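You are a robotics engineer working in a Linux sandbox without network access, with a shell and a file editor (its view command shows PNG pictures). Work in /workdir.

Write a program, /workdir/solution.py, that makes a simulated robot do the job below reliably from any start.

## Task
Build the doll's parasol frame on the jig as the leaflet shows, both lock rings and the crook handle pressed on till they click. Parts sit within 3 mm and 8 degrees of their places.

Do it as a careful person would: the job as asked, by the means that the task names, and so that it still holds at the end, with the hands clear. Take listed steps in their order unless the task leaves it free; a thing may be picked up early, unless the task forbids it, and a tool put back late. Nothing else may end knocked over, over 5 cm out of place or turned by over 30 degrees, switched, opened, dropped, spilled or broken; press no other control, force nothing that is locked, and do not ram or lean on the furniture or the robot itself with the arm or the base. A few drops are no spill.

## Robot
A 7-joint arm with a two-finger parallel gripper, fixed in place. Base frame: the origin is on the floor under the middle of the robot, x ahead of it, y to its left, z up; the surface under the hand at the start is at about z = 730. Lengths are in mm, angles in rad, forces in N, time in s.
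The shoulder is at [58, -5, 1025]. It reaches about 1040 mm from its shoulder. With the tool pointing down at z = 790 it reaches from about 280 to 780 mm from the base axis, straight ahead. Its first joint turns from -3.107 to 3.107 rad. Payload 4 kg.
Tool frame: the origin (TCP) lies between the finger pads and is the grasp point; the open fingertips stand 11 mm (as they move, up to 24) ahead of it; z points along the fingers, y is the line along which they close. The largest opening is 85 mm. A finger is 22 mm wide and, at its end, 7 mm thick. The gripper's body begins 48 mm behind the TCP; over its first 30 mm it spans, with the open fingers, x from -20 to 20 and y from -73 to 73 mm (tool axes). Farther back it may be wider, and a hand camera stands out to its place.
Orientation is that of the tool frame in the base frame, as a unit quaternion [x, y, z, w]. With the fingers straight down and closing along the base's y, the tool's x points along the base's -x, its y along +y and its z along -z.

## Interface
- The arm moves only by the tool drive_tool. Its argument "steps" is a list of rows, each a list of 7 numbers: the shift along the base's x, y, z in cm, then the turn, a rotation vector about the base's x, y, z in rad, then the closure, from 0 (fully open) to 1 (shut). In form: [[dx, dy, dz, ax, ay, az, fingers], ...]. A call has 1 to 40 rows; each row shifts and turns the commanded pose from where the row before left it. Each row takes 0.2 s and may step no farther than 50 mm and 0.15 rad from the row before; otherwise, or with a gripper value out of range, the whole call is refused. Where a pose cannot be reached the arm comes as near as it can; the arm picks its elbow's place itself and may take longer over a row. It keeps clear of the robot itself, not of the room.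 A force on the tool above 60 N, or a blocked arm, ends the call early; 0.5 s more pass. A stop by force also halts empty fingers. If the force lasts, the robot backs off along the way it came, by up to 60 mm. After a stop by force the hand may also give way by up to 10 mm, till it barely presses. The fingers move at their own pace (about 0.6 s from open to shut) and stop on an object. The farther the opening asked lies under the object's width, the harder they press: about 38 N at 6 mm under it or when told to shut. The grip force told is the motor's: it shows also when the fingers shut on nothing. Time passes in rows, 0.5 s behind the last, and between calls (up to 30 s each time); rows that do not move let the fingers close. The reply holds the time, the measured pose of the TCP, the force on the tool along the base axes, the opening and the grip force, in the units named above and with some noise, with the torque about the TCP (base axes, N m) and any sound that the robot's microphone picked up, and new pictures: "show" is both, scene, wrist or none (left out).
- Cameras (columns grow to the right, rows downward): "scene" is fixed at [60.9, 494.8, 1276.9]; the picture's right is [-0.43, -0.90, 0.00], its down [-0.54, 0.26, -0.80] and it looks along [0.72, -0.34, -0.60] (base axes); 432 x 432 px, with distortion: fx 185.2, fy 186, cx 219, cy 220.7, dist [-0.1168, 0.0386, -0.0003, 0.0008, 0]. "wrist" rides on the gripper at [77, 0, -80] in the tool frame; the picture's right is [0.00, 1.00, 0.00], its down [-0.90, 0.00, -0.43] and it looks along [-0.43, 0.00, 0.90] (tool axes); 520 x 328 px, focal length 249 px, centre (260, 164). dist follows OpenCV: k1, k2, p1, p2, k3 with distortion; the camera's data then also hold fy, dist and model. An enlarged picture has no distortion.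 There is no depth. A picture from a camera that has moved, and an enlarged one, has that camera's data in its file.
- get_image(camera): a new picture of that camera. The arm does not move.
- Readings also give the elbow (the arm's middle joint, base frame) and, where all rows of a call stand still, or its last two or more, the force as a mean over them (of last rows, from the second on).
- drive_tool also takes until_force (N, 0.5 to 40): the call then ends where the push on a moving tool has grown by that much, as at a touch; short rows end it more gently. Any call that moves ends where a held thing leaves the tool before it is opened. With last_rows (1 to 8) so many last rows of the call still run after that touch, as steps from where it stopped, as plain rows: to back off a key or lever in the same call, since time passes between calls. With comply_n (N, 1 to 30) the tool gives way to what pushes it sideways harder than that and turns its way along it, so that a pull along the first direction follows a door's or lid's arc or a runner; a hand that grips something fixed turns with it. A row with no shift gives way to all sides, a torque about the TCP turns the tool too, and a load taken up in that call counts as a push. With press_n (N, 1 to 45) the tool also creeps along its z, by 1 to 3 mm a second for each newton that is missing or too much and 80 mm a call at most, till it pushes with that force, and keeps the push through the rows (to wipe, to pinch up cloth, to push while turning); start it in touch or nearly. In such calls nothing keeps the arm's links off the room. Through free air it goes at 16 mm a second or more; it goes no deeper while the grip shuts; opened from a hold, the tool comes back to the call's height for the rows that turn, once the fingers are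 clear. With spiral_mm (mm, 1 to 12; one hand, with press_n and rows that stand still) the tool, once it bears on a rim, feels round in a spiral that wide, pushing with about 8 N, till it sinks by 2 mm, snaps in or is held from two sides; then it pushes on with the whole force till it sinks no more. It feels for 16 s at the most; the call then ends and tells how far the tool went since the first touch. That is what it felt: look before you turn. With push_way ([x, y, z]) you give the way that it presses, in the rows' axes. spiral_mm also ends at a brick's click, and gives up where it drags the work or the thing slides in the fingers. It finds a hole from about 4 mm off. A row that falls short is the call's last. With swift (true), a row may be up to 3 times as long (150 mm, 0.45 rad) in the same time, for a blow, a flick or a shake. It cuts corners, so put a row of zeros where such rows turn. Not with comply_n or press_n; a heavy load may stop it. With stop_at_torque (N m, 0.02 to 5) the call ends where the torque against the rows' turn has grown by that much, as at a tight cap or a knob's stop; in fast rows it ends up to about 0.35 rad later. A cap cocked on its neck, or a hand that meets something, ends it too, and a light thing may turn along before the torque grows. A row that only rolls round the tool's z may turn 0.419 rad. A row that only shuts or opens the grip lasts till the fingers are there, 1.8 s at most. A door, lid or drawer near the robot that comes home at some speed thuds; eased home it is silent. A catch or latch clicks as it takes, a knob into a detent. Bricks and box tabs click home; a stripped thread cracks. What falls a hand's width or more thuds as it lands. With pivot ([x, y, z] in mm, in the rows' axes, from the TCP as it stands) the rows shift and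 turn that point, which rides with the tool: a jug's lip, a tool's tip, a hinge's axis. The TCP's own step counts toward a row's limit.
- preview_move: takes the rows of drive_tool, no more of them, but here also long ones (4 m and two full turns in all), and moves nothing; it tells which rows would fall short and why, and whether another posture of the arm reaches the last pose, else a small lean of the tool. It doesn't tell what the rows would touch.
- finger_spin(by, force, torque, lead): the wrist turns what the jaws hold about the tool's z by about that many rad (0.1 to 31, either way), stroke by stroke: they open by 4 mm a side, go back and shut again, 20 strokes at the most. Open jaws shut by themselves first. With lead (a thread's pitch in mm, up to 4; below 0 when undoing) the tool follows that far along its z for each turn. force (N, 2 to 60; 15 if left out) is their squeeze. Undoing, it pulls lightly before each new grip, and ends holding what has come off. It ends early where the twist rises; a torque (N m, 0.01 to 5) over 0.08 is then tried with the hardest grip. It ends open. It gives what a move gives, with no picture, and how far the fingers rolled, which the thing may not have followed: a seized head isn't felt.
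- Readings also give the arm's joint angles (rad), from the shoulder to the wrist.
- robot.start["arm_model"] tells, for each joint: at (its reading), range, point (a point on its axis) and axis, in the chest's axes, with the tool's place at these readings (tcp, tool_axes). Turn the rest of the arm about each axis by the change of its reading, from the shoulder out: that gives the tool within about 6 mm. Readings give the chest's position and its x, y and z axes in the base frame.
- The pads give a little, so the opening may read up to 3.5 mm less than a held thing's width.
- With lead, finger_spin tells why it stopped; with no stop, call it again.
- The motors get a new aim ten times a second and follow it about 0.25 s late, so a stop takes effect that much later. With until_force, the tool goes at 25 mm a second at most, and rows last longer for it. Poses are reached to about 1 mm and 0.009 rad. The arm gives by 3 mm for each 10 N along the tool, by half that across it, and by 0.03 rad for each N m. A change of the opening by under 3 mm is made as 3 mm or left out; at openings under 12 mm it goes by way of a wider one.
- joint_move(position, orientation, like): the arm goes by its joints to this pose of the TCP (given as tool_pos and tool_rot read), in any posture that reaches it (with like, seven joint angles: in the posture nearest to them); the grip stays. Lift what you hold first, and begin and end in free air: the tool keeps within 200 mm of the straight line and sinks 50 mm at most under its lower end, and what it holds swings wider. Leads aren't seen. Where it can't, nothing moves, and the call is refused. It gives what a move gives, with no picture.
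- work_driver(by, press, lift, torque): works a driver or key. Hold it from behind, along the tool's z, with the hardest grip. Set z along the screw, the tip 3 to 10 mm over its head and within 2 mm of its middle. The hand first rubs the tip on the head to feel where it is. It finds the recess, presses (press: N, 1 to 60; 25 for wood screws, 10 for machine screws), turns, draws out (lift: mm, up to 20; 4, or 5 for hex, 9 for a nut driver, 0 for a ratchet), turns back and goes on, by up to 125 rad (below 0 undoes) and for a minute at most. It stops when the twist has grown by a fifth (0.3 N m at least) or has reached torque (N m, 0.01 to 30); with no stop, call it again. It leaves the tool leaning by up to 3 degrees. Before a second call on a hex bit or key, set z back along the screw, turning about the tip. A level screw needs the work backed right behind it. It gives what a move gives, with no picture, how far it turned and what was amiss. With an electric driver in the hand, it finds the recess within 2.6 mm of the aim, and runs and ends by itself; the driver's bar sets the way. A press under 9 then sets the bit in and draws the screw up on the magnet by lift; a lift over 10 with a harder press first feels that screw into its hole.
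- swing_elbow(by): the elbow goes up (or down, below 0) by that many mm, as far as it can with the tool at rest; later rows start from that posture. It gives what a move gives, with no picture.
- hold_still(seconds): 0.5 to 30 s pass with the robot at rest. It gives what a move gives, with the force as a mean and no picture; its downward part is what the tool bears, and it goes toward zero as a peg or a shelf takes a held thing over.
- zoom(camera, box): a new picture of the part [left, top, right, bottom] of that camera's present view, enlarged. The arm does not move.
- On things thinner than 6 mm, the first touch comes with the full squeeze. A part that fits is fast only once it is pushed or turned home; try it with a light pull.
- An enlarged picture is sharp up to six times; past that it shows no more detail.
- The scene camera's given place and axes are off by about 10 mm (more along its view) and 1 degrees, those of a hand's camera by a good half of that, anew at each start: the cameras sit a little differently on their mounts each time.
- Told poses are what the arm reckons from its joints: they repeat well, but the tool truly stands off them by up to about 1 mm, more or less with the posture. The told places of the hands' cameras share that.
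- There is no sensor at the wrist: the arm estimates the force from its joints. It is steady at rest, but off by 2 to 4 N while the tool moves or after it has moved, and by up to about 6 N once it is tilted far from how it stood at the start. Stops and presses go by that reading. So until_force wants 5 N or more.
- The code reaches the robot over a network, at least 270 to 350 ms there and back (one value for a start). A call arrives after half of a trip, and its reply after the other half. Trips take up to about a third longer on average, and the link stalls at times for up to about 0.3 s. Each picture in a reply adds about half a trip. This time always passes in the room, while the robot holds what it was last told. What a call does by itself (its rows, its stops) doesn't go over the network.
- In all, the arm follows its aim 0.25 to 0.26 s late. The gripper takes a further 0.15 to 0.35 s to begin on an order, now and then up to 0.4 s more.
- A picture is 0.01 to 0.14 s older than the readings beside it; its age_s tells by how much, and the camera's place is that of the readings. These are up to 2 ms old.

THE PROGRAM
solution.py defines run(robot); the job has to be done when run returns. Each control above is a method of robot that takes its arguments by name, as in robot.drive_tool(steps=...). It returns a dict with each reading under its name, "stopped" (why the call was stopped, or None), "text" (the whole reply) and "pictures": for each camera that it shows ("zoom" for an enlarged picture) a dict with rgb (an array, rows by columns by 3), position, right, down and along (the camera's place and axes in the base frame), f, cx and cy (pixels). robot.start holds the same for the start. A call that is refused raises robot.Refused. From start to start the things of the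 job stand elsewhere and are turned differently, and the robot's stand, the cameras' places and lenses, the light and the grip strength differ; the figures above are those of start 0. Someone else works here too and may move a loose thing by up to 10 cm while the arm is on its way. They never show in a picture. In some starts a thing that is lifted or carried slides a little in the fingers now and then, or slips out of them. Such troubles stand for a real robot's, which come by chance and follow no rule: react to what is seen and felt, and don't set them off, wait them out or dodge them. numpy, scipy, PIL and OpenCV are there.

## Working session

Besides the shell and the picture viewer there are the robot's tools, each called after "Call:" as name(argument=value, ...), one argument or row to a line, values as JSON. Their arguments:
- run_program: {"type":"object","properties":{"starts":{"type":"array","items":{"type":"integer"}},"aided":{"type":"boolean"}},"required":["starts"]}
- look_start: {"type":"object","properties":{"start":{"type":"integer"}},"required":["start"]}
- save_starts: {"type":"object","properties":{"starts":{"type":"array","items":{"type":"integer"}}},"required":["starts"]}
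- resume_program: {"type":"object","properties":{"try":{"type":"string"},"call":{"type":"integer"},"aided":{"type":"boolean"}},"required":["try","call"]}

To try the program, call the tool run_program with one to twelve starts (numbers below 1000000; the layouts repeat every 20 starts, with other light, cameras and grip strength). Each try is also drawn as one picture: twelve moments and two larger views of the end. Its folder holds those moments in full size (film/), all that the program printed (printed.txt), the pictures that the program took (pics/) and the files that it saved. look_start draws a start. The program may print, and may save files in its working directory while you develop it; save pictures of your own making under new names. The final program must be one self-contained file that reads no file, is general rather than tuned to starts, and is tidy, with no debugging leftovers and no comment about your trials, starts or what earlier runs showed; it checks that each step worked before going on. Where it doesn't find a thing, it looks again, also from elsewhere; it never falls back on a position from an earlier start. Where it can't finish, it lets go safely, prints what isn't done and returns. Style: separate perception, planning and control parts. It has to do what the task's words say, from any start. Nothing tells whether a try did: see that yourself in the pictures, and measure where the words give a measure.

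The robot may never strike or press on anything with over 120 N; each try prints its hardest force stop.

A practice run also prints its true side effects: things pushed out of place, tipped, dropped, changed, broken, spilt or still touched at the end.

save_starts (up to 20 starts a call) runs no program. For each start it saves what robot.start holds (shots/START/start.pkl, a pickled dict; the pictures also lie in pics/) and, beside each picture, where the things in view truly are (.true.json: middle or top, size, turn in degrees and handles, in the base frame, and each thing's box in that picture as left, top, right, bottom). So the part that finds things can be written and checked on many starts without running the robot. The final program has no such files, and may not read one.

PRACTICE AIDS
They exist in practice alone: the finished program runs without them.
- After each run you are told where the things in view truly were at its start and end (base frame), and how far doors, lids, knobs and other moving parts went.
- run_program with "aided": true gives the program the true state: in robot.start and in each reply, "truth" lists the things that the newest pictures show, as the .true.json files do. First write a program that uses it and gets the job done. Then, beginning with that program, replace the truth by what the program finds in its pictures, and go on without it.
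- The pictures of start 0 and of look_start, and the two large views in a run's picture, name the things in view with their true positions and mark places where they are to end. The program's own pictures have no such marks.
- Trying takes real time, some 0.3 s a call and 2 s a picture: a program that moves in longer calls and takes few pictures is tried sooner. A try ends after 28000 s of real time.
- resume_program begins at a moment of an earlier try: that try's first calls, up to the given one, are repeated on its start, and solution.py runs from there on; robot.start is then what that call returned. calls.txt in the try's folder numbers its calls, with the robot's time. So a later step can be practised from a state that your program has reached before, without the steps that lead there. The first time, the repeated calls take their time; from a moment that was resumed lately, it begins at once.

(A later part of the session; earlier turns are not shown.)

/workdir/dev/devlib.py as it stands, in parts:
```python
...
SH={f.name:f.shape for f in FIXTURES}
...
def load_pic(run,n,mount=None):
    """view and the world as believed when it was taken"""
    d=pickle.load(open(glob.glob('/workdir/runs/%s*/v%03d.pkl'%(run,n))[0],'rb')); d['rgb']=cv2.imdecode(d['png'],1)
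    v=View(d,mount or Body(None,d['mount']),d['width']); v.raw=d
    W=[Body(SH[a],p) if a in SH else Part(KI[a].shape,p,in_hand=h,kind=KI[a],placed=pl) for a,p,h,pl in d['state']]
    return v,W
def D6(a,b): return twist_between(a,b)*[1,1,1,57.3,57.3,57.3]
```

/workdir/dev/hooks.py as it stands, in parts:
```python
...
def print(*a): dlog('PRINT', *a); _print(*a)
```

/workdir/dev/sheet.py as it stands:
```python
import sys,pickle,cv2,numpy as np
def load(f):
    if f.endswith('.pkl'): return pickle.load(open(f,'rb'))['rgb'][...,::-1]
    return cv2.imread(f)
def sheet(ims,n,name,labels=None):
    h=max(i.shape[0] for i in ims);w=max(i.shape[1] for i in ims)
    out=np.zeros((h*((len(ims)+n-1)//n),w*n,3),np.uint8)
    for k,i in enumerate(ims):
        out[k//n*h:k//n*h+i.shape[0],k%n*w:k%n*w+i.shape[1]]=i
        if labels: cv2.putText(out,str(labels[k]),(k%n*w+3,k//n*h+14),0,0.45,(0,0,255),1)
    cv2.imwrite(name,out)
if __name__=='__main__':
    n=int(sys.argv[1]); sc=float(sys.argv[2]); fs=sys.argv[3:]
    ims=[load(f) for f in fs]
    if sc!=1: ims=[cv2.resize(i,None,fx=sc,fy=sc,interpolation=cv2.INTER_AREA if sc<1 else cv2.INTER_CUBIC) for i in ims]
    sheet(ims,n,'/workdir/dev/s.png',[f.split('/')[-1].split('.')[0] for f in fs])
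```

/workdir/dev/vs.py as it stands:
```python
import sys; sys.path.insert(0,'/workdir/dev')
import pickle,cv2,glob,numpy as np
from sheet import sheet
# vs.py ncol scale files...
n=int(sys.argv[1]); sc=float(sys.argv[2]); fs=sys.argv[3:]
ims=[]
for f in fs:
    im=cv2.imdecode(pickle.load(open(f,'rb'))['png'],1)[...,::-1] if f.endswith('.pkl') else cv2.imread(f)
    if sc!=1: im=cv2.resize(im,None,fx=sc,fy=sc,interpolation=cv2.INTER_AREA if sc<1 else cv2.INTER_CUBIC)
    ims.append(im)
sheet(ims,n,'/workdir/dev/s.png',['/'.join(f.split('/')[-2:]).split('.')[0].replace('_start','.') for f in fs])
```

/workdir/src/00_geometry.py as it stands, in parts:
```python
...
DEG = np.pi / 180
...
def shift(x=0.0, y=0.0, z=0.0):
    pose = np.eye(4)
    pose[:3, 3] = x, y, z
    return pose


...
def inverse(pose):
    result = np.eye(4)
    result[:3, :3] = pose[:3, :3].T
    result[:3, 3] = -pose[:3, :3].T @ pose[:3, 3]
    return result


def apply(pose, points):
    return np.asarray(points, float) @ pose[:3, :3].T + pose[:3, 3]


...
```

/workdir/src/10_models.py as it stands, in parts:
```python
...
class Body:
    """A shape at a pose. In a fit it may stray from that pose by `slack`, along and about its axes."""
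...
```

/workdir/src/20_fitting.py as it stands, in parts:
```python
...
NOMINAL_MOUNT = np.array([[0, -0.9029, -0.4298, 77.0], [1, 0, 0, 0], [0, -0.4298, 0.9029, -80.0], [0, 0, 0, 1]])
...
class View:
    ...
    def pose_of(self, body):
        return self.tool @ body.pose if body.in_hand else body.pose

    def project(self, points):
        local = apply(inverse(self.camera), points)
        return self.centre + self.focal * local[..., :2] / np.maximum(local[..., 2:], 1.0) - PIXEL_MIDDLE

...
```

```bash
cd /workdir && ls runs | tail -20; for s in 0 3 7 10; do echo "=== $s"; grep -n "left the tool\|thud\|PRINT\|snap" runs/019_start$s/log.txt | cut -c1-330 | head -8; done
```

```text
013_start11
013_start12
013_start13
013_start14
013_start15
013_start16
013_start17
013_start18
013_start19
014_start10
014_start4
015_start10
015_start4
016_start4
017_start4
018_start10
019_start0
019_start10
019_start3
019_start7
=== 0
225:  #132 304.3s drive_tool34  pos [509.4 468.  971.7] F [ 0.5  1.5 -0.6] w 0.0 stopped in row 7: the held thing left the tool; the commanded pose is now the measured one heard: thud | stopped in row 7: the held thing left the tool; the commanded pose is now the measured one
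226:!! put: the arm stopped on its way: stopped in row 7: the held thing left the tool; the commanded pose is now the measured one
227:!! build: the arm stopped on its way: stopped in row 7: the held thing left the tool; the commanded pose is now the measured one
228:PRINT Setback: the arm stopped on its way: stopped in row 7: the held thing left the tool; the commanded pose is now the measured one
250:PRINT Setback: the rib lies where it can't be gripped
272:PRINT Setback: the rib lies where it can't be gripped
294:PRINT Setback: the rib lies where it can't be gripped
317:PRINT Setback: the rib lies where it can't be gripped
=== 3
165:PRINT Setback: the rib wouldn't go into its place
226:PRINT Setback: the rib wouldn't go into its place
308:  #163 358.9s drive_tool4  pos [239.8 670.5 801.1] F [-2.2  0.6 -0.7] w 0.0 stopped in row 4: the held thing left the tool; the commanded pose is now the measured one stopped in row 4: the held thing left the tool; the commanded pose is now the measured one
309:!! set_down: the arm stopped on its way: stopped in row 4: the held thing left the tool; the commanded pose is now the measured one
310:!! build: the arm stopped on its way: stopped in row 4: the held thing left the tool; the commanded pose is now the measured one
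311:PRINT Setback: the arm stopped on its way: stopped in row 4: the held thing left the tool; the commanded pose is now the measured one
332:PRINT Setback: the rib lies where it can't be gripped
354:PRINT Setback: the rib lies where it can't be gripped
=== 7
288:  #163 389.2s drive_tool12 {'until_force': 27} pos [409.6 435.5 800.6] F [-4.4 -5.6 25.4] w 50.0  heard: snap
290:<< press ended 1.0 ['heard: snap']
296:PRINT Setback: the arm stopped on its way: fell short
358:PRINT Setback: the arm stopped on its way: stopped in row 24: the force on the tool passed its limit at 63 N (the readings are from after the stop); the commanded pose is now the measured one
412:PRINT Setback: the arm stopped on its way: stopped in row 25: the force on the tool passed its limit at 61 N (the readings are from after the stop); the commanded pose is now the measured one
417:  #219 516.2s drive_tool23  pos [416.3 434.8 960.7] F [ 0.2  0.5 -0.7] w 47.2  heard: thud | stops so far: 2, the hardest at 63 N
440:  #229 553.8s drive_tool24  pos [681.3  37.6 787.5] F [-1.6  0.5 -1.1] w 47.2  heard: thud | stops so far: 2, the hardest at 63 N
449:<< lower ended 13.5 ['heard: thud']
=== 10
220:  #130 296.6s drive_tool22  pos [534.1 327.9 813. ] F [ 1.1  0.  -0.9] w 0.0 stopped in row 9: the held thing left the tool; the commanded pose is now the measured one heard: thud | stopped in row 9: the held thing left the tool; the commanded pose is now the measured one
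221:!! put: the arm stopped on its way: stopped in row 9: the held thing left the tool; the commanded pose is now the measured one
222:!! build: the arm stopped on its way: stopped in row 9: the held thing left the tool; the commanded pose is now the measured one
223:PRINT Setback: the arm stopped on its way: stopped in row 9: the held thing left the tool; the commanded pose is now the measured one
245:PRINT Setback: the rib lies where it can't be gripped
304:PRINT Setback: the rib lies where it can't be gripped
327:PRINT Setback: the rib lies where it can't be gripped
358:PRINT Setback: the rib lies where it can't be gripped
```

```bash
cd /workdir && python3 - <<'E'
import sys; sys.path.insert(0,'dev')
from devlib import *
for s in range(20):
    d=pickle.load(open('shots/%d/start.pkl'%s,'rb'))
    p=d['pictures']['wrist']
    T=shift(*d['tool_pos']); T[:3,:3]=Rotation.from_quat(d['tool_rot']).as_matrix()
    C=shift(*p['position']); C[:3,:3]=Rotation.from_matrix(np.c_[p['right'],p['down'],p['along']]).as_matrix()
    print(s, D6(NOMINAL_MOUNT,inverse(T)@C), (inverse(T)@C)[:3,3], d['tool_pos'], p.get('age_s'))
print(d.keys(), p.keys())
E
```

```text
0 [-0.5   0.63  0.08 -0.    0.12  0.03] [ 76.4  -0.5 -80.2] [542.8, 30.5, 999.2] 0.021
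1 [ 0.6  -0.37 -0.4   0.03  0.    0.04] [ 77.5   0.6 -80.2] [399.6, 230.0, 1068.4] 0.023
2 [-0.46 -0.79 -0.77  0.05  0.01 -0.03] [ 78.04  -0.46 -80.36] [451.5, 302.6, 983.6] 0.029
3 [-0.7  -0.73  3.64 -0.04 -0.04 -0.06] [ 76.1  -0.7 -76.4] [350.5, 298.0, 1067.8] 0.051
4 [ 0.3  -0.86 -0.3  -0.    0.04  0.05] [ 77.9   0.3 -79.9] [378.0, 261.9, 1081.8] 0.022
5 [ 0.95 -0.12 -0.11 -0.1   0.01  0.02] [ 77.16   0.95 -80.05] [531.0, -116.2, 994.7] 0.078
6 [-0.95  0.22 -0.23 -0.04  0.03  0.09] [ 76.9   -0.95 -80.3 ] [394.0, 239.3, 989.0] 0.025
7 [-0.51 -0.37 -0.4  -0.16  0.04  0.01] [ 77.5   -0.51 -80.2 ] [466.5, 184.6, 1015.1] 0.043
8 [ 0.1   0.75 -0.03 -0.08  0.09  0.  ] [ 76.34   0.1  -80.35] [446.6, 24.9, 1043.5] 0.063
9 [ 0.8   0.48  0.06 -0.01 -0.01 -0.04] [ 76.54   0.8  -80.15] [234.5, 393.7, 1066.2] 0.017
10 [ 0.8  -0.26 -0.29 -0.07  0.08 -0.08] [ 77.36   0.8  -80.15] [447.4, 105.8, 1081.9] 0.041
11 [-0.46 -2.05  0.35 -0.04  0.06  0.1 ] [ 78.7   -0.46 -78.8 ] [282.8, 381.9, 1022.0] 0.013
12 [-0.35 -0.63  3.52 -0.06 -0.04 -0.09] [ 76.05  -0.35 -76.55] [-75.1, 416.6, 1021.6] 0.046
13 [-0.29  1.02  0.09  0.04  0.07  0.08] [ 76.04  -0.29 -80.35] [388.1, 321.6, 1041.2] 0.093
14 [-0.81  0.08 -0.18  0.03 -0.    0.05] [ 77.    -0.81 -80.2 ] [292.8, 354.2, 985.7] 0.042
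15 [-1.   -0.32 -0.26 -0.04 -0.05 -0.05] [ 77.4  -1.  -80.1] [411.4, 196.1, 1042.4] 0.05
16 [-0.59 -0.09 -0.04 -0.06  0.06  0.03] [ 77.1   -0.59 -80.  ] [143.3, 451.4, 982.3] 0.043
17 [ 0.1  -0.41 -0.53 -0.09 -0.04  0.07] [ 77.6   0.1 -80.3] [401.2, 353.2, 1011.6] 0.046
18 [ 0.5  -0.2  -0.38 -0.03  0.11 -0.07] [ 77.34   0.5  -80.25] [422.1, 123.4, 1062.8] 0.052
19 [-0.55  0.27 -0.1  -0.06  0.09  0.13] [ 76.8   -0.55 -80.2 ] [519.1, -161.3, 1013.5] 0.054
dict_keys(['stopped', 'text', 'time', 'tool_pos', 'tool_rot', 'force', 'moment', 'width', 'gripper_force', 'joint angles', 'elbow', 'chest position', 'chest axes', 'pictures', 'arm_model']) dict_keys(['position', 'right', 'down', 'along', 'f', 'cx', 'cy', 'age_s', 'rgb'])
```

```bash
cd /workdir && grep -n "pic\|mount" runs/019_start3/log.txt | head -30 | cut -c1-200; grep -n "mount" runs/019_start{0,7,10}/log.txt | cut -c1-120; ls runs/019_start3 | grep -v "^f0\|^f1\|^v0"; head -20 runs/019_start3/calls.txt
```

```text
3:  pic1 #2 zoom 1.0 view-aim [-0.69 -0.67 -4.54] view-pose [-0.36 -0.8  -3.54] q [ 1.63  0.68 -0.38  0.67 -0.2   1.8   1.48]
5:  pic2 #4 zoom 1.0 view-aim [-0.2  -0.7  -4.24] view-pose [-0.69 -0.72 -3.74] q [ 1.19  0.59 -0.29  0.83 -0.28  1.74  1.54]
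7:  pic3 #6 zoom 1.0 view-aim [-0.54 -0.52 -3.88] view-pose [-0.59  0.22 -3.68] q [ 0.77  0.51 -0.17  0.95 -0.35  1.72  1.61]
9:  pic4 #8 zoom 1.0 view-aim [-0.66 -0.67 -4.52] view-pose [-0.78 -0.37 -3.72] q [ 0.35  0.46 -0.05  1.02 -0.41  1.73  1.7 ]
11:  pic5 #10 zoom 1.0 view-aim [-0.17 -0.67 -3.94] view-pose [-0.93 -0.61 -3.84] q [-0.04  0.45  0.12  1.03 -0.48  1.77  1.8 ]
13:  pic6 #12 zoom 1.0 view-aim [-0.2  -0.98 -4.  ] view-pose [-0.79 -0.56 -3.7 ] q [-0.45  0.47  0.29  1.01 -0.55  1.83  1.89]
15:  pic7 #14 zoom 1.0 view-aim [-0.74 -0.91 -4.45] view-pose [-0.65 -0.54 -3.55] q [-0.86  0.54  0.44  0.92 -0.63  1.91  1.95]
18:  mount [ -5.14  -1.54 -15.34  -0.04   0.37   0.23] wobble [ 0.    0.    0.    0.   -0.04  0.07 -0.07  0.12 -0.13  0.03 -0.13 -0.11  0.    0.04  0.08  0.    0.    0.    0.    0.    0.  ]
20:  pic8 #16 zoom 1.0 view-aim [-2.65  1.84 -2.56] view-pose [-2.61  2.16 -2.42] q [ 0.76  0.6   0.07  1.42 -0.51  1.11 -1.52]
22:  pic9 #18 zoom 1.3 view-aim [-3.24 -0.98 -3.07] view-pose [-3.19 -0.41 -3.31] q [ 0.79  0.81 -0.01  0.7  -0.21  1.76 -1.08]
24:  pic10 #20 zoom 1.0 view-aim [-1.5  -3.65 -2.98] view-pose [-1.22 -2.76 -2.91] q [ 0.85  0.7  -0.23  1.19  0.17  1.33  0.22]
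26:  pic11 #22 zoom 1.0 view-aim [ 2.42 -2.35 -1.99] view-pose [ 2.51 -1.27 -2.45] q [ 1.06  0.68 -0.4   1.36  0.78  1.29  1.22]
28:  mount [ -4.58  -5.29 -17.43  -0.12   0.29  -0.04] wobble [-0.01  0.14 -0.12  0.08  0.09  0.09  0.08 -0.17 -0.09 -0.14 -0.08  0.11]
31:  pic12 #24 zoom 1.4 view-aim [-1.83 -2.86 -3.13] view-pose [-1.59 -2.03 -3.72] q [ 0.35  0.64 -0.18  1.22  0.07  1.23  0.53]
35:  pic13 #26 zoom 1.3 view-aim [-0.81 -2.44 -3.05] view-pose [-0.02 -1.52 -3.71] q [ 1.07  0.7  -0.45  1.25  0.17  0.94  0.38]
40:  pic14 #28 zoom 2.5 view-aim [-3.18 -1.65 -3.27] view-pose [-2.99 -1.11 -3.  ] q [ 0.47  0.56  0.06  1.76 -0.06  0.89 -0.11]
42:  pic15 #30 zoom 2.5 view-aim [-0.92 -2.85 -3.08] view-pose [ 0.27 -2.81 -2.68] q [ 0.3   0.6  -0.28  1.73  0.37  0.9   1.05]
46:  pic16 #32 zoom 2.4 view-aim [-1.51 -3.21 -2.99] view-pose [-0.51 -3.35 -2.78] q [ 0.04  0.72 -0.25  1.44  0.27  1.03  1.2 ]
48:  pic17 #34 zoom 2.4 view-aim [-4.16 -1.32 -3.24] view-pose [-3.25 -1.02 -3.28] q [ 0.24  0.76  0.11  1.33 -0.1   1.19 -0.11]
52:  pic18 #36 zoom 3.2 view-aim [-3.49 -2.26 -2.9 ] view-pose [-2.35 -1.75 -2.58] q [ 0.31  0.92  0.05  1.09 -0.04  1.21  0.  ]
54:  pic19 #38 zoom 3.2 view-aim [-0.36 -3.13 -3.32] view-pose [-0.05 -3.17 -3.13] q [ 0.23  0.95 -0.21  1.04  0.34  1.19  1.34]
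59:  pic20 #40 zoom 4.3 view-aim [-0.85 -4.52 -1.54] view-pose [ 0.21 -4.1  -1.32] q [0.81 0.88 0.02 1.51 0.56 1.22 0.65]
67:  pic21 #46 zoom 4.0 view-aim [ 0.77 -3.8  -1.12] view-pose [ 1.89 -3.24 -1.07] q [ 1.25  0.91 -0.12  0.86  0.66  1.74  1.  ]
73:  pic22 #48 zoom 3.9 view-aim [ 1.42 -3.92 -0.52] view-pose [ 1.84 -3.09 -1.51] q [ 1.24  0.9  -0.13  0.9   0.66  1.72  1.  ]
84:  pic23 #53 zoom 3.9 view-aim [ 1.59 -2.97 -1.82] view-pose [ 2.   -3.53 -1.31] q [ 1.24  0.9  -0.13  0.9   0.66  1.71  0.99]
97:  pic24 #60 zoom 4.1 view-aim [ 1.55 -2.91 -1.95] view-pose [ 1.83 -3.36 -1.7 ] q [ 1.25  1.05 -0.11  1.04  0.68  1.48  0.82]
103:  pic25 #62 zoom 1.5 view-aim [-2.63 -1.71 -4.13] view-pose [-1.81 -2.61 -4.1 ] q [ 1.26  1.2  -0.17  0.56  0.17  1.38 -0.4 ]
111:  pic26 #68 zoom 1.0 view-aim [-2.92  0.7  -4.01] view-pose [-1.91  0.69 -3.29] q [ 0.95  0.83  0.16  1.4  -0.15  0.94 -1.54]
117:  pic27 #70 zoom 1.0 view-aim [-3.13 -0.1  -4.07] view-pose [-1.83  0.38 -3.26] q [ 0.95  0.83  0.15  1.41 -0.16  0.92 -1.54]
128:  pic28 #75 zoom 1.0 view-aim [-2.79  0.5  -3.67] view-pose [-1.83  0.7  -3.77] q [ 0.96  0.83  0.16  1.4  -0.15  0.92 -1.55]
runs/019_start0/log.txt:19:  mount [ 2.88  0.07 -1.43 -0.15 -0.46 -0.23] wobble [-0.01 -0.02 -0.07  0.04  0.04 -0.04 -0.
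runs/019_start0/log.txt:30:  mount [ 1.98 -1.51 -1.58  0.08 -0.29 -0.65] wobble [-0.04 -0.08 -0.01  0.04 -0.02  0.17  0.
runs/019_start7/log.txt:18:  mount [-0.93  3.08  4.38  0.54  0.45 -0.2 ] wobble [ 0.    0.    0.    0.    0.    0.   -0.
runs/019_start7/log.txt:28:  mount [-0.33  0.55  2.7   0.29  0.22 -0.03] wobble [-0.16  0.13 -0.19  0.13  0.21  0.06  0.
runs/019_start10/log.txt:19:  mount [-2.07  0.13  0.85  0.05  0.01  0.28] wobble [ 0.03 -0.04 -0.   -0.02  0.01 -0.08  0
runs/019_start10/log.txt:29:  mount [-3.1  -3.98  0.69  0.2  -0.13 -0.18] wobble [-0.04  0.01 -0.02  0.06 -0.12  0.01 -0
calls.txt
film
film.png
log.txt
pics
printed.txt
solution.py
1 3.7 s drive_tool
2 4.2 s get_image
3 6.8 s drive_tool
4 7.2 s get_image
5 9.8 s drive_tool
6 10.1 s get_image
7 12.5 s drive_tool
8 12.8 s get_image
9 15.3 s drive_tool
10 15.6 s get_image
11 18.0 s drive_tool
12 18.4 s get_image
13 21.0 s drive_tool
14 21.4 s get_image
15 31.9 s drive_tool
16 32.2 s get_image
17 34.9 s drive_tool
18 35.3 s zoom
19 39.3 s drive_tool
20 39.6 s get_image
```

```bash
cd /workdir && grep -v "^fit\|^  pic" runs/019_start0/log.txt | sed -n '/#119 /,/#133 /p' | cut -c1-170; echo; grep -v "^fit\|^  pic" runs/019_start10/log.txt | sed -n '/#122 /,/#131 /p' | cut -c1-170; echo; grep -v "^fit\|^  pic" runs/019_start3/log.txt | sed -n '/#139 /,/#164 /p' | cut -c1-170; grep -l "left the tool" runs/*/log.txt; for r in runs/01[14-8]*; do echo $r $(tail -1 $r/calls.txt) $(grep -c ">> take" $r/log.txt 2>/dev/null); done
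```

```text
  #122 281.4s drive_tool1  pos [547.9 408.  775.2] F [-0.8  0.  -0.6] w 16.7  
  #123 283.3s drive_tool5  pos [547.9 408.1 814. ] F [-0.4  1.1 -1.5] w 16.7  
>> take rib at [579.99 405.43 759.98] tilt 0 w 5 lean 8 cost 0.0 waycost 0.5
  #124 285.6s drive_tool6  pos [562.2 406.2 812.7] F [-0.5  0.3 -1.4] w 16.7  
  #126 287.5s drive_tool2  pos [561.2 407.7 811.6] F [ 0.   0.2 -1.3] w 16.7  
  #127 290.2s drive_tool9 {'until_force': 8.0} pos [561.5 407.4 773.6] F [ 1.2  1.2 -2. ] w 16.7  
  #128 291.7s drive_tool1  pos [561.6 407.4 773.9] F [ 1.2  0.9 -2. ] w 5.1  
  #129 293.8s drive_tool6  pos [561.  407.6 812.1] F [ 0.4  0.2 -1.4] w 4.8  
>> put 
  #130 296.6s drive_tool22  pos [534.1 327.9 813. ] F [ 1.1  0.  -0.9] w 0.0 stopped in row 9: the held thing left the tool; the commanded pose is now the measured one he
!! put: the arm stopped on its way: stopped in row 9: the held thing left the tool; the commanded pose is now the measured one
!! build: the arm stopped on its way: stopped in row 9: the held thing left the tool; the commanded pose is now the measured one
PRINT Setback: the arm stopped on its way: stopped in row 9: the held thing left the tool; the commanded pose is now the measured one
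>> recover 
  #131 298.5s drive_tool5  pos [534.2 328.  843.4] F [ 0.6  0.2 -1.6] w 0.0  

  #139 317.2s drive_tool9 {'until_force': 8.0} pos [187.1 714.1 773.2] F [-1.2  0.1  0.1] w 16.7  
  #140 318.9s drive_tool1  pos [187.  714.1 772.8] F [-1.3  0.1  0.1] w 4.9  
  #141 320.9s drive_tool6  pos [186.4 714.2 811.3] F [-0.2  1.1 -1.6] w 4.9  
>> put 
  #142 323.7s drive_tool8  pos [392.6 536.9 813.7] F [-1.3  1.5 -1.7] w 4.9  
  #144 326.2s drive_tool2  pos [390.6 533.9 811.9] F [-0.8  2.2 -1.9] w 4.9  
>> lower 
  #146 328.6s drive_tool2  pos [390.5 534.1 811.7] F [-0.9  2.3 -2. ] w 4.9  
  #147 331.5s drive_tool13 {'until_force': 8.0} pos [390.7 534.5 797.2] F [-0.4 -0.5 -1.2] w 4.9 stopped in row 10: the force on the tool changed by as much as was asked;
<< lower ended 7.9 []
  #148 333.0s drive_tool3  pos [391.5 534.8 812.1] F [ 1.3  0.4 -1. ] w 4.9  
  #149 334.3s drive_tool2  pos [391.6 535.1 811.6] F [ 0.7  1.4 -0.2] w 4.9  
>> lower 
  #151 336.6s drive_tool2  pos [390.6 534.6 812. ] F [-1.3  2.5 -1. ] w 4.9  
  #152 340.1s drive_tool13 {'until_force': 8.0} pos [391.4 534.3 790.9] F [-0.6 -0.1  3.6] w 4.9  
<< lower ended 1.5 []
  #153 341.4s drive_tool2  pos [391.2 534.1 790.9] F [0.7 0.9 0.4] w 4.9  
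  #154 342.9s drive_tool1  pos [391.1 533.8 789.6] F [ 0.   0.5 -1. ] w 16.7  
  #155 344.8s drive_tool5  pos [390.7 534.8 828.3] F [-0.2  0.9 -2.6] w 16.7  
<< build cpu 3.8
>> build ========== 4 rib
>> take rib at [172.68 752.11 759.98] tilt 0 w 5 lean -12 cost 0.0 waycost 0.5
  #157 348.8s drive_tool9  pos [156.4 728.5 812.9] F [-0.7  0.8 -1.9] w 16.7  
  #159 350.8s drive_tool2  pos [156.3 730.1 812.7] F [-1.3  2.5  0.8] w 16.7  
  #160 353.5s drive_tool9 {'until_force': 8.0} pos [156.7 730.2 774.9] F [-2.2  1.4 -0.1] w 16.7  
  #161 355.0s drive_tool1  pos [156.6 730.2 774.8] F [-2.2  1.3 -0.2] w 4.9  
  #162 357.0s drive_tool6  pos [156.7 729.5 813.6] F [-1.6  1.3 -0.7] w 4.9  
>> set_down 
  #163 358.9s drive_tool4  pos [239.8 670.5 801.1] F [-2.2  0.6 -0.7] w 0.0 stopped in row 4: the held thing left the tool; the commanded pose is now the measured one sto
!! set_down: the arm stopped on its way: stopped in row 4: the held thing left the tool; the commanded pose is now the measured one
!! build: the arm stopped on its way: stopped in row 4: the held thing left the tool; the commanded pose is now the measured one
PRINT Setback: the arm stopped on its way: stopped in row 4: the held thing left the tool; the commanded pose is now the measured one
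>> recover 
  #164 360.8s drive_tool5  pos [239.6 669.9 831.3] F [-1.   2.  -3.1] w 0.0  
runs/019_start0/log.txt
runs/019_start10/log.txt
runs/019_start3/log.txt
runs/011_start10 155 332.7 s zoom 0
runs/014_start10 0
runs/014_start4 0
runs/015_start10 7 17.5 s drive_tool 0
runs/015_start4 326 772.6 s drive_tool 20
runs/016_start4 328 793.6 s zoom 0
runs/017_start4 351 815.3 s zoom 1
runs/018_start10 20 36.2 s swing_elbow 0tail: cannot open 'runs/014_start10/calls.txt' for reading: No such file or directory
tail: cannot open 'runs/014_start4/calls.txt' for reading: No such file or directory
```

```bash
cd /workdir
ls runs/019_start10/v04*.pkl runs/019_start3/v0[4-6]*.pkl | tr '\n' ' '; python3 dev/vs.py 3 1 runs/019_start0/v041.pkl runs/019_start0/v042.pkl runs/019_start0/v043.pkl runs/019_start10/v040.pkl runs/019_start10/v041.pkl runs/019_start10/v042.pkl
```

```text
runs/019_start10/v040.pkl runs/019_start10/v041.pkl runs/019_start10/v042.pkl runs/019_start10/v043.pkl runs/019_start10/v044.pkl runs/019_start10/v045.pkl runs/019_start10/v046.pkl runs/019_start10/v047.pkl runs/019_start10/v048.pkl runs/019_start10/v049.pkl runs/019_start3/v040.pkl runs/019_start3/v041.pkl runs/019_start3/v042.pkl runs/019_start3/v043.pkl runs/019_start3/v044.pkl runs/019_start3/v045.pkl runs/019_start3/v046.pkl runs/019_start3/v047.pkl runs/019_start3/v048.pkl runs/019_start3/v049.pkl runs/019_start3/v050.pkl runs/019_start3/v051.pkl runs/019_start3/v052.pkl runs/019_start3/v053.pkl runs/019_start3/v054.pkl runs/019_start3/v055.pkl runs/019_start3/v056.pkl runs/019_start3/v057.pkl runs/019_start3/v058.pkl runs/019_start3/v059.pkl runs/019_start3/v060.pkl runs/019_start3/v061.pkl runs/019_start3/v062.pkl runs/019_start3/v063.pkl runs/019_start3/v064.pkl runs/019_start3/v065.pkl runs/019_start3/v066.pkl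 runs/019_start3/v067.pkl runs/019_start3/v068.pkl runs/019_start3/v069.pkl 
```

View /workdir/dev/s.png

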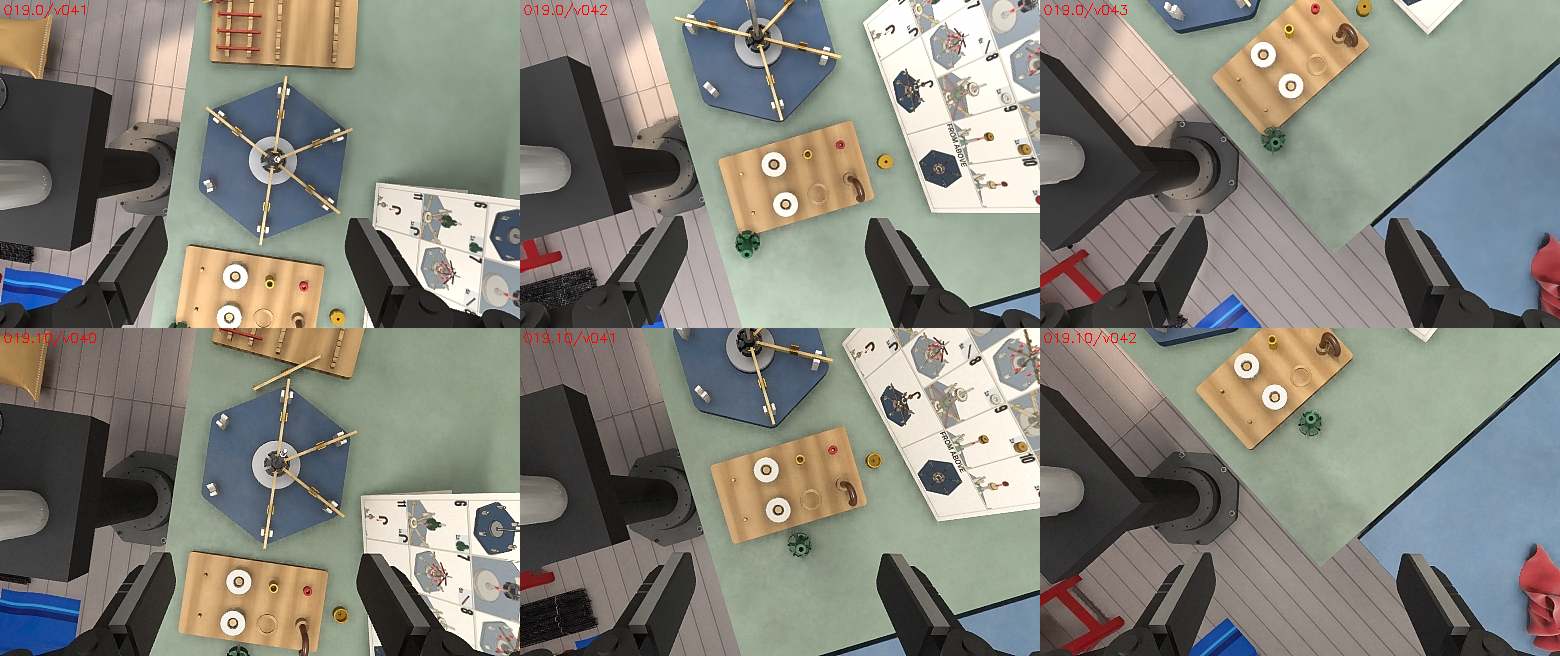

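```bash
cd /workdir && python3 dev/vs.py 3 1 runs/019_start0/v039.pkl runs/019_start0/v044.pkl runs/019_start0/v045.pkl runs/019_start10/v039.pkl runs/019_start10/v043.pkl runs/019_start10/v044.pkl runs/019_start3/v036.pkl runs/019_start3/v040.pkl runs/019_start3/v041.pkl
```

```text
(no output)
```

View /workdir/dev/s.png

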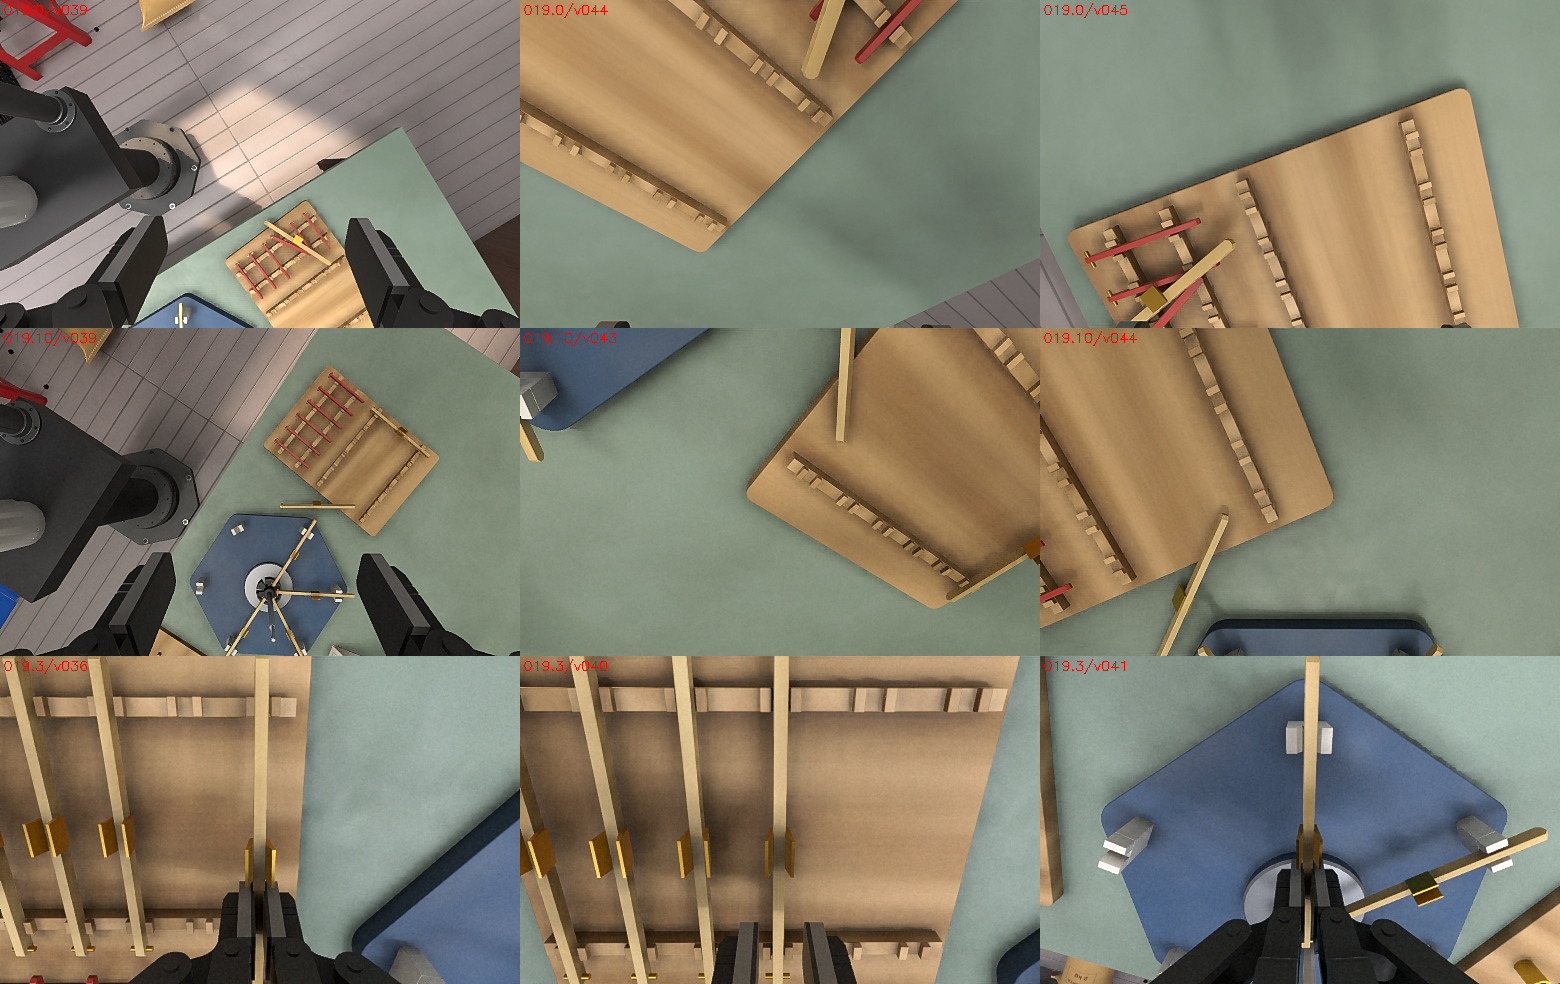

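```bash
cd /workdir && cat > dev/c2.py <<'E'
from devlib import *
ims=[]
for run,ns in (('019_start0',(39,44,45)),('019_start10',(39,43,44)),('019_start3',(36,40,41))):
    ref=[]
    for k in range(1,8):
        v,_=load_pic(run,k)
        r,g,b=np.log(v.rgb.astype(np.float32)+4).transpose(2,0,1); t=np.dstack([(r+g+b)/3,r-g,b-g])
        if v.tint is not None: ref.append((t-v.tint)[0,0])
    print(run,np.array(ref).round(3).tolist()); ref=np.median(ref,0)
    for n in ns:
        v,_=load_pic(run,n)
        r,g,b=np.log(cv2.GaussianBlur(v.rgb.astype(np.float32),(0,0),0.7)+4).transpose(2,0,1); t=np.dstack([(r+g+b)/3,r-g,b-g])-ref
        im=cv2.applyColorMap(np.clip((t[...,1]-0.05)/0.4*255,0,255).astype(np.uint8),cv2.COLORMAP_TURBO)
        ims.append(im)
sheet(ims,3,'/workdir/dev/s.png')
E
python3 dev/c2.py
```

```text
019_start0 [[5.204999923706055, -0.08900000154972076, -0.10300000011920929], [5.0970001220703125, -0.08799999952316284, -0.10300000011920929], [4.978000164031982, -0.09799999743700027, -0.10999999940395355], [5.000999927520752, -0.10199999809265137, -0.11400000005960464], [4.914000034332275, -0.10100000351667404, -0.1080000028014183]]
019_start10 [[5.004000186920166, -0.08100000023841858, -0.1289999932050705], [5.0, -0.07800000160932541, -0.12999999523162842], [4.775000095367432, -0.0820000022649765, -0.14100000262260437], [4.886000156402588, -0.08299999684095383, -0.14399999380111694], [4.866000175476074, -0.07999999821186066, -0.14100000262260437]]
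019_start3 [[5.135000228881836, -0.10100000351667404, -0.06300000101327896], [5.002999782562256, -0.10199999809265137, -0.06800000369548798], [5.006999969482422, -0.10400000214576721, -0.06700000166893005], [5.11299991607666, -0.10300000011920929, -0.06199999898672104], [5.091000080108643, -0.10400000214576721, -0.05900000035762787], [5.184999942779541, -0.10300000011920929, -0.057999998331069946]]
```

View /workdir/dev/s.png

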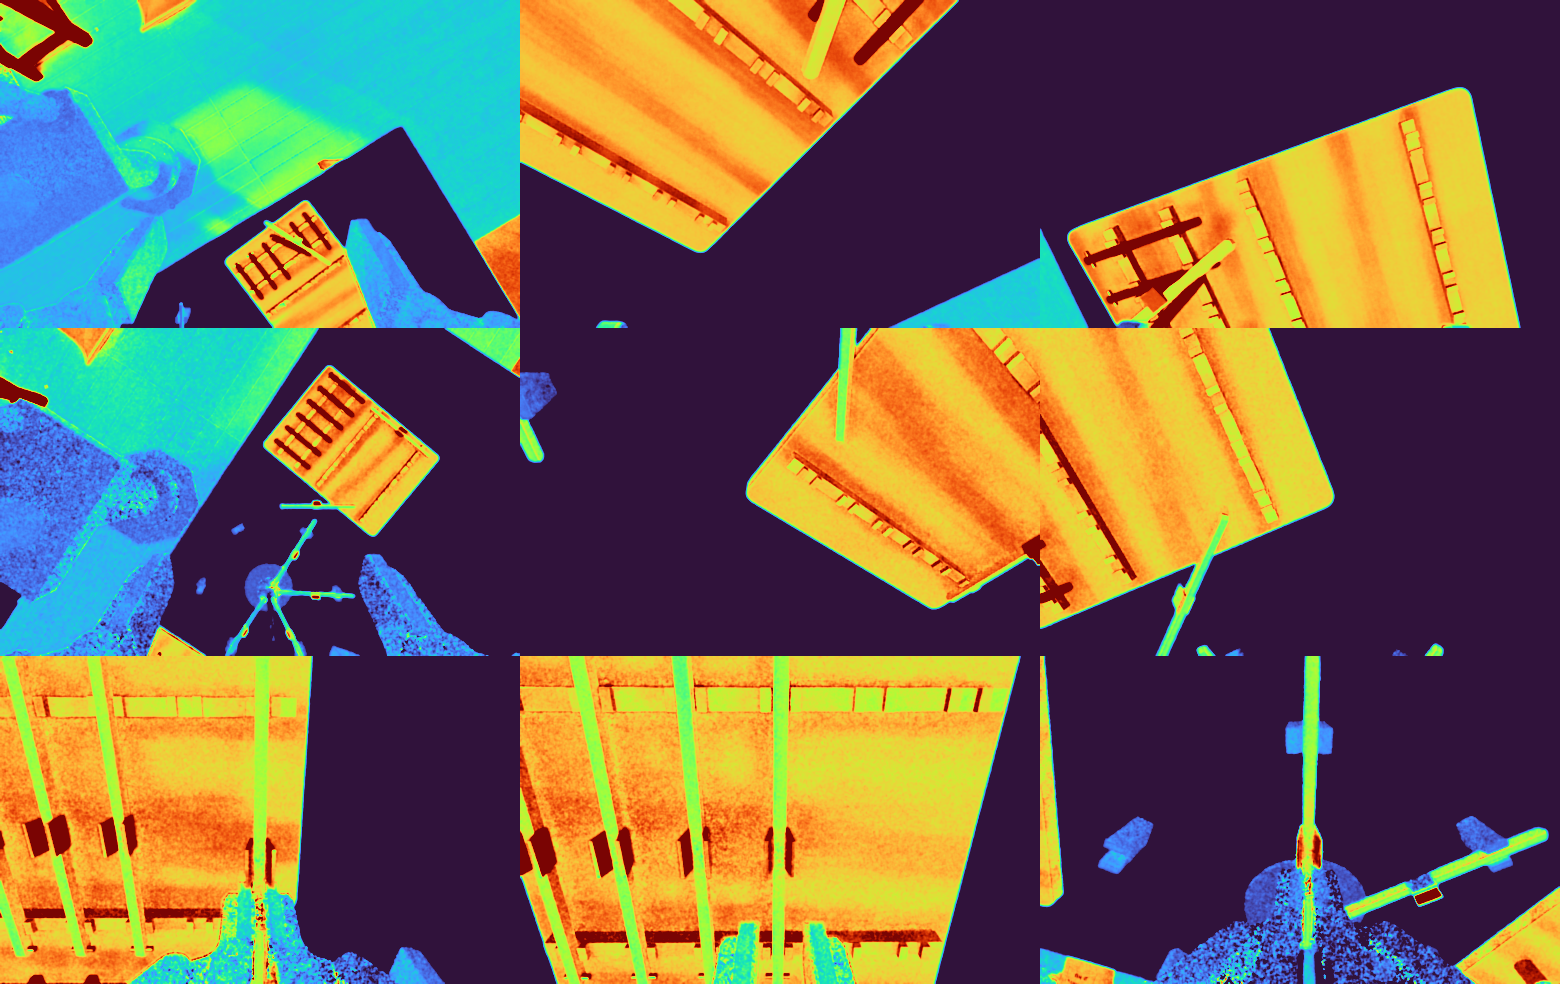

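```bash
cd /workdir && sed -i 's|im=cv2.applyColorMap.*|a,b=t[...,1]-0.11,0.11-t[...,2]; im=cv2.applyColorMap(np.clip((np.arctan2(a,b)/DEG+5)/50*255,0,255).astype(np.uint8),cv2.COLORMAP_TURBO); im[np.hypot(a,b)<0.15]=0|; s|print(run,np.array(ref).round(3).tolist()); ||' dev/c2.py && python3 dev/c2.py
```

```text
(no output)
```

View /workdir/dev/s.png

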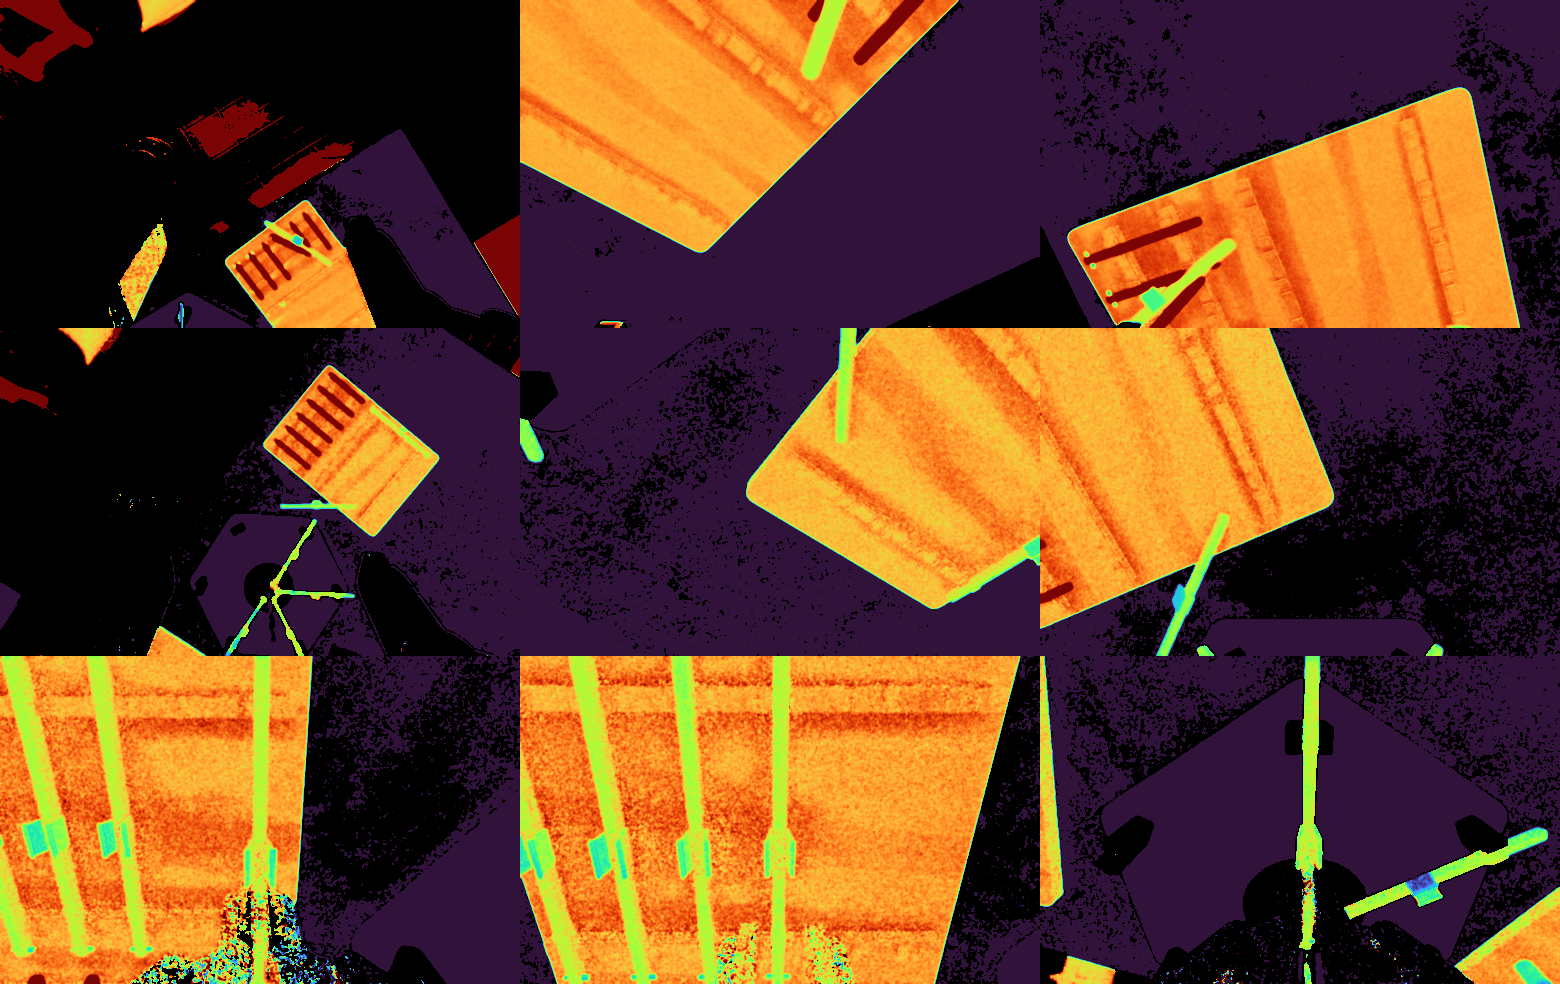

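```bash
cd /workdir && cat > dev/c3.py <<'E'
from devlib import *
import collections
def sil(v,b,grow=0):
    m=np.zeros(v.size[::-1],np.uint8); P=v.pose_of(b)
    for _,c in b.shape.solids:
        w=apply(P,c)
        if apply(inverse(v.camera),w)[:,2].min()<5: continue
        cv2.fillConvexPoly(m,cv2.convexHull(np.round(16*np.clip(v.project(w),-3000,3000)).astype(np.int32)),1,shift=4)
    return m
S=collections.defaultdict(list)
for run,last in (('019_start0',38),('019_start10',37),('019_start3',50),('019_start7',45),('015_start4',80)):
    ref=[]
    for k in range(1,8):
        v,_=load_pic(run,k)
        r,g,b=np.log(v.rgb.astype(np.float32)+4).transpose(2,0,1); t=np.dstack([(r+g+b)/3,r-g,b-g])
        if v.tint is not None: ref.append((t-v.tint)[0,0])
    ref=np.median(ref,0); print(run,ref)
    W0=load_pic(run,20)[1]
    for n in range(6,last):
        try: v,W=load_pic(run,n)
        except IndexError: break
        if n<20: W=W0; v,_=load_pic(run,n,Body(None,load_pic(run,20)[0].mount.pose))
        r,g,b=np.log(cv2.GaussianBlur(v.rgb.astype(np.float32),(0,0),0.7)+4).transpose(2,0,1); t=np.dstack([(r+g+b)/3,r-g,b-g])-ref
        a,bb=t[...,1]-0.11,0.11-t[...,2]; f=np.dstack([t[...,0],np.arctan2(a,bb)/DEG,np.hypot(a,bb)])
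        W=[w for w in W if not w.in_hand]
        M=[sil(v,b) for b in W]; fing=sum(sil(v,b) for b in v.fingers)>0
        parts=sum(cv2.dilate(m,np.ones((5,5))).astype(int) for m,b in zip(M,W) if hasattr(b,'kind'))
        for m,b in zip(M,W):
            own=hasattr(b,'kind'); name=b.kind.name if own else [k for k in SH if SH[k] is b.shape][0]
            e=(cv2.erode(m,np.ones((5,5)))>0)&~fing&(parts==own)&(np.arange(328)<230)[:,None]
            if e.sum()>25: S[name].append((run,np.percentile(f[e],[20,50,80],axis=0)))
        e=(sum(cv2.dilate(m,np.ones((9,9))).astype(int) for m in M)==0)&~fing&(np.arange(328)<200)[:,None]&(np.abs(t[...,1])<0.05)
        if e.sum()>2000: S['table'].append((run,np.percentile(f[e],[20,50,80],axis=0)))
for k,L in S.items():
    A=np.array([x for _,x in L]); print('%-13s n=%3d'%(k,len(L)),*['%s %s'%(nm,np.r_[np.percentile(A[:,0,i],20),np.percentile(A[:,1,i],[5,50,95]),np.percentile(A[:,2,i],80)].round(2 if i!=1 else 0)) for i,nm in enumerate(('br','hue','chr'))])
E
python3 dev/c3.py
```

```text
019_start0 [ 5.   -0.1  -0.11]
019_start10 [ 4.89 -0.08 -0.14]
019_start3 [ 5.1  -0.1  -0.06]
019_start7 [ 4.75 -0.08 -0.13]
015_start4 [ 5.05 -0.12 -0.13]
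jig           n=142 br [-0.74 -1.3  -0.4  -0.15 -0.17] hue [-139. -138. -135.    5. -115.] chr [0.07 0.09 0.26 0.29 0.31]
rack          n= 74 br [-0.73 -0.83 -0.22 -0.04  0.04] hue [28. 26. 31. 33. 34.] chr [0.37 0.38 0.4  0.43 0.45]
rib           n=291 br [-1.07 -0.97 -0.29  0.28  0.25] hue [13. 15. 21. 23. 24.] chr [0.32 0.32 0.41 0.89 0.92]
stretcher     n= 57 br [-1.18 -1.25 -0.54 -0.3  -0.18] hue [67. 71. 84. 90. 91.] chr [0.67 0.71 0.85 1.1  1.07]
table         n=190 br [-0.31 -0.28 -0.02  0.12  0.13] hue [-48. -48. -45. -42. -42.] chr [0.13 0.13 0.15 0.16 0.17]
board         n= 75 br [-0.77 -0.91 -0.05  0.15  0.17] hue [27. 25. 31. 33. 34.] chr [0.35 0.37 0.39 0.43 0.44]
lock ring     n= 63 br [-0.12 -1.43  0.45  0.64  0.55] hue [-39. -84.   8. 114.  33.] chr [0.02 0.02 0.05 0.08 0.11]
sleeve        n= 24 br [-1.1  -0.96 -0.71 -0.22 -0.12] hue [ 9. 10. 12. 13. 14.] chr [0.9  1.03 1.42 1.52 1.65]
collar        n= 17 br [-1.16 -0.78 -0.51 -0.28 -0.24] hue [79. 88. 90. 91. 91.] chr [0.91 0.95 1.09 1.15 1.26]
runner        n= 32 br [-1.46 -1.31 -1.03 -0.58 -0.65] hue [-59. -58. -55. -47. -49.] chr [0.38 0.37 0.62 0.66 0.74]
leaflet       n= 12 br [-0.67 -0.95  0.31  0.41  0.44] hue [-37. -30.   9.  16.  21.] chr [0.03 0.04 0.06 0.15 0.14]
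crook handle  n= 28 br [-1.21 -1.12 -0.85 -0.25 -0.38] hue [32. 30. 43. 50. 57.] chr [0.24 0.3  0.43 0.51 0.63]
notch         n= 43 br [-2.11 -1.89 -1.56 -0.73 -0.81] hue [-158. -147.  -61.   51.  141.] chr [0.02 0.02 0.06 0.14 0.24]
tip cup       n= 38 br [-1.02 -1.59 -0.3   0.35  0.39] hue [-1. -3. 13. 21. 17.] chr [0.04 0.06 0.89 1.21 1.24]
```

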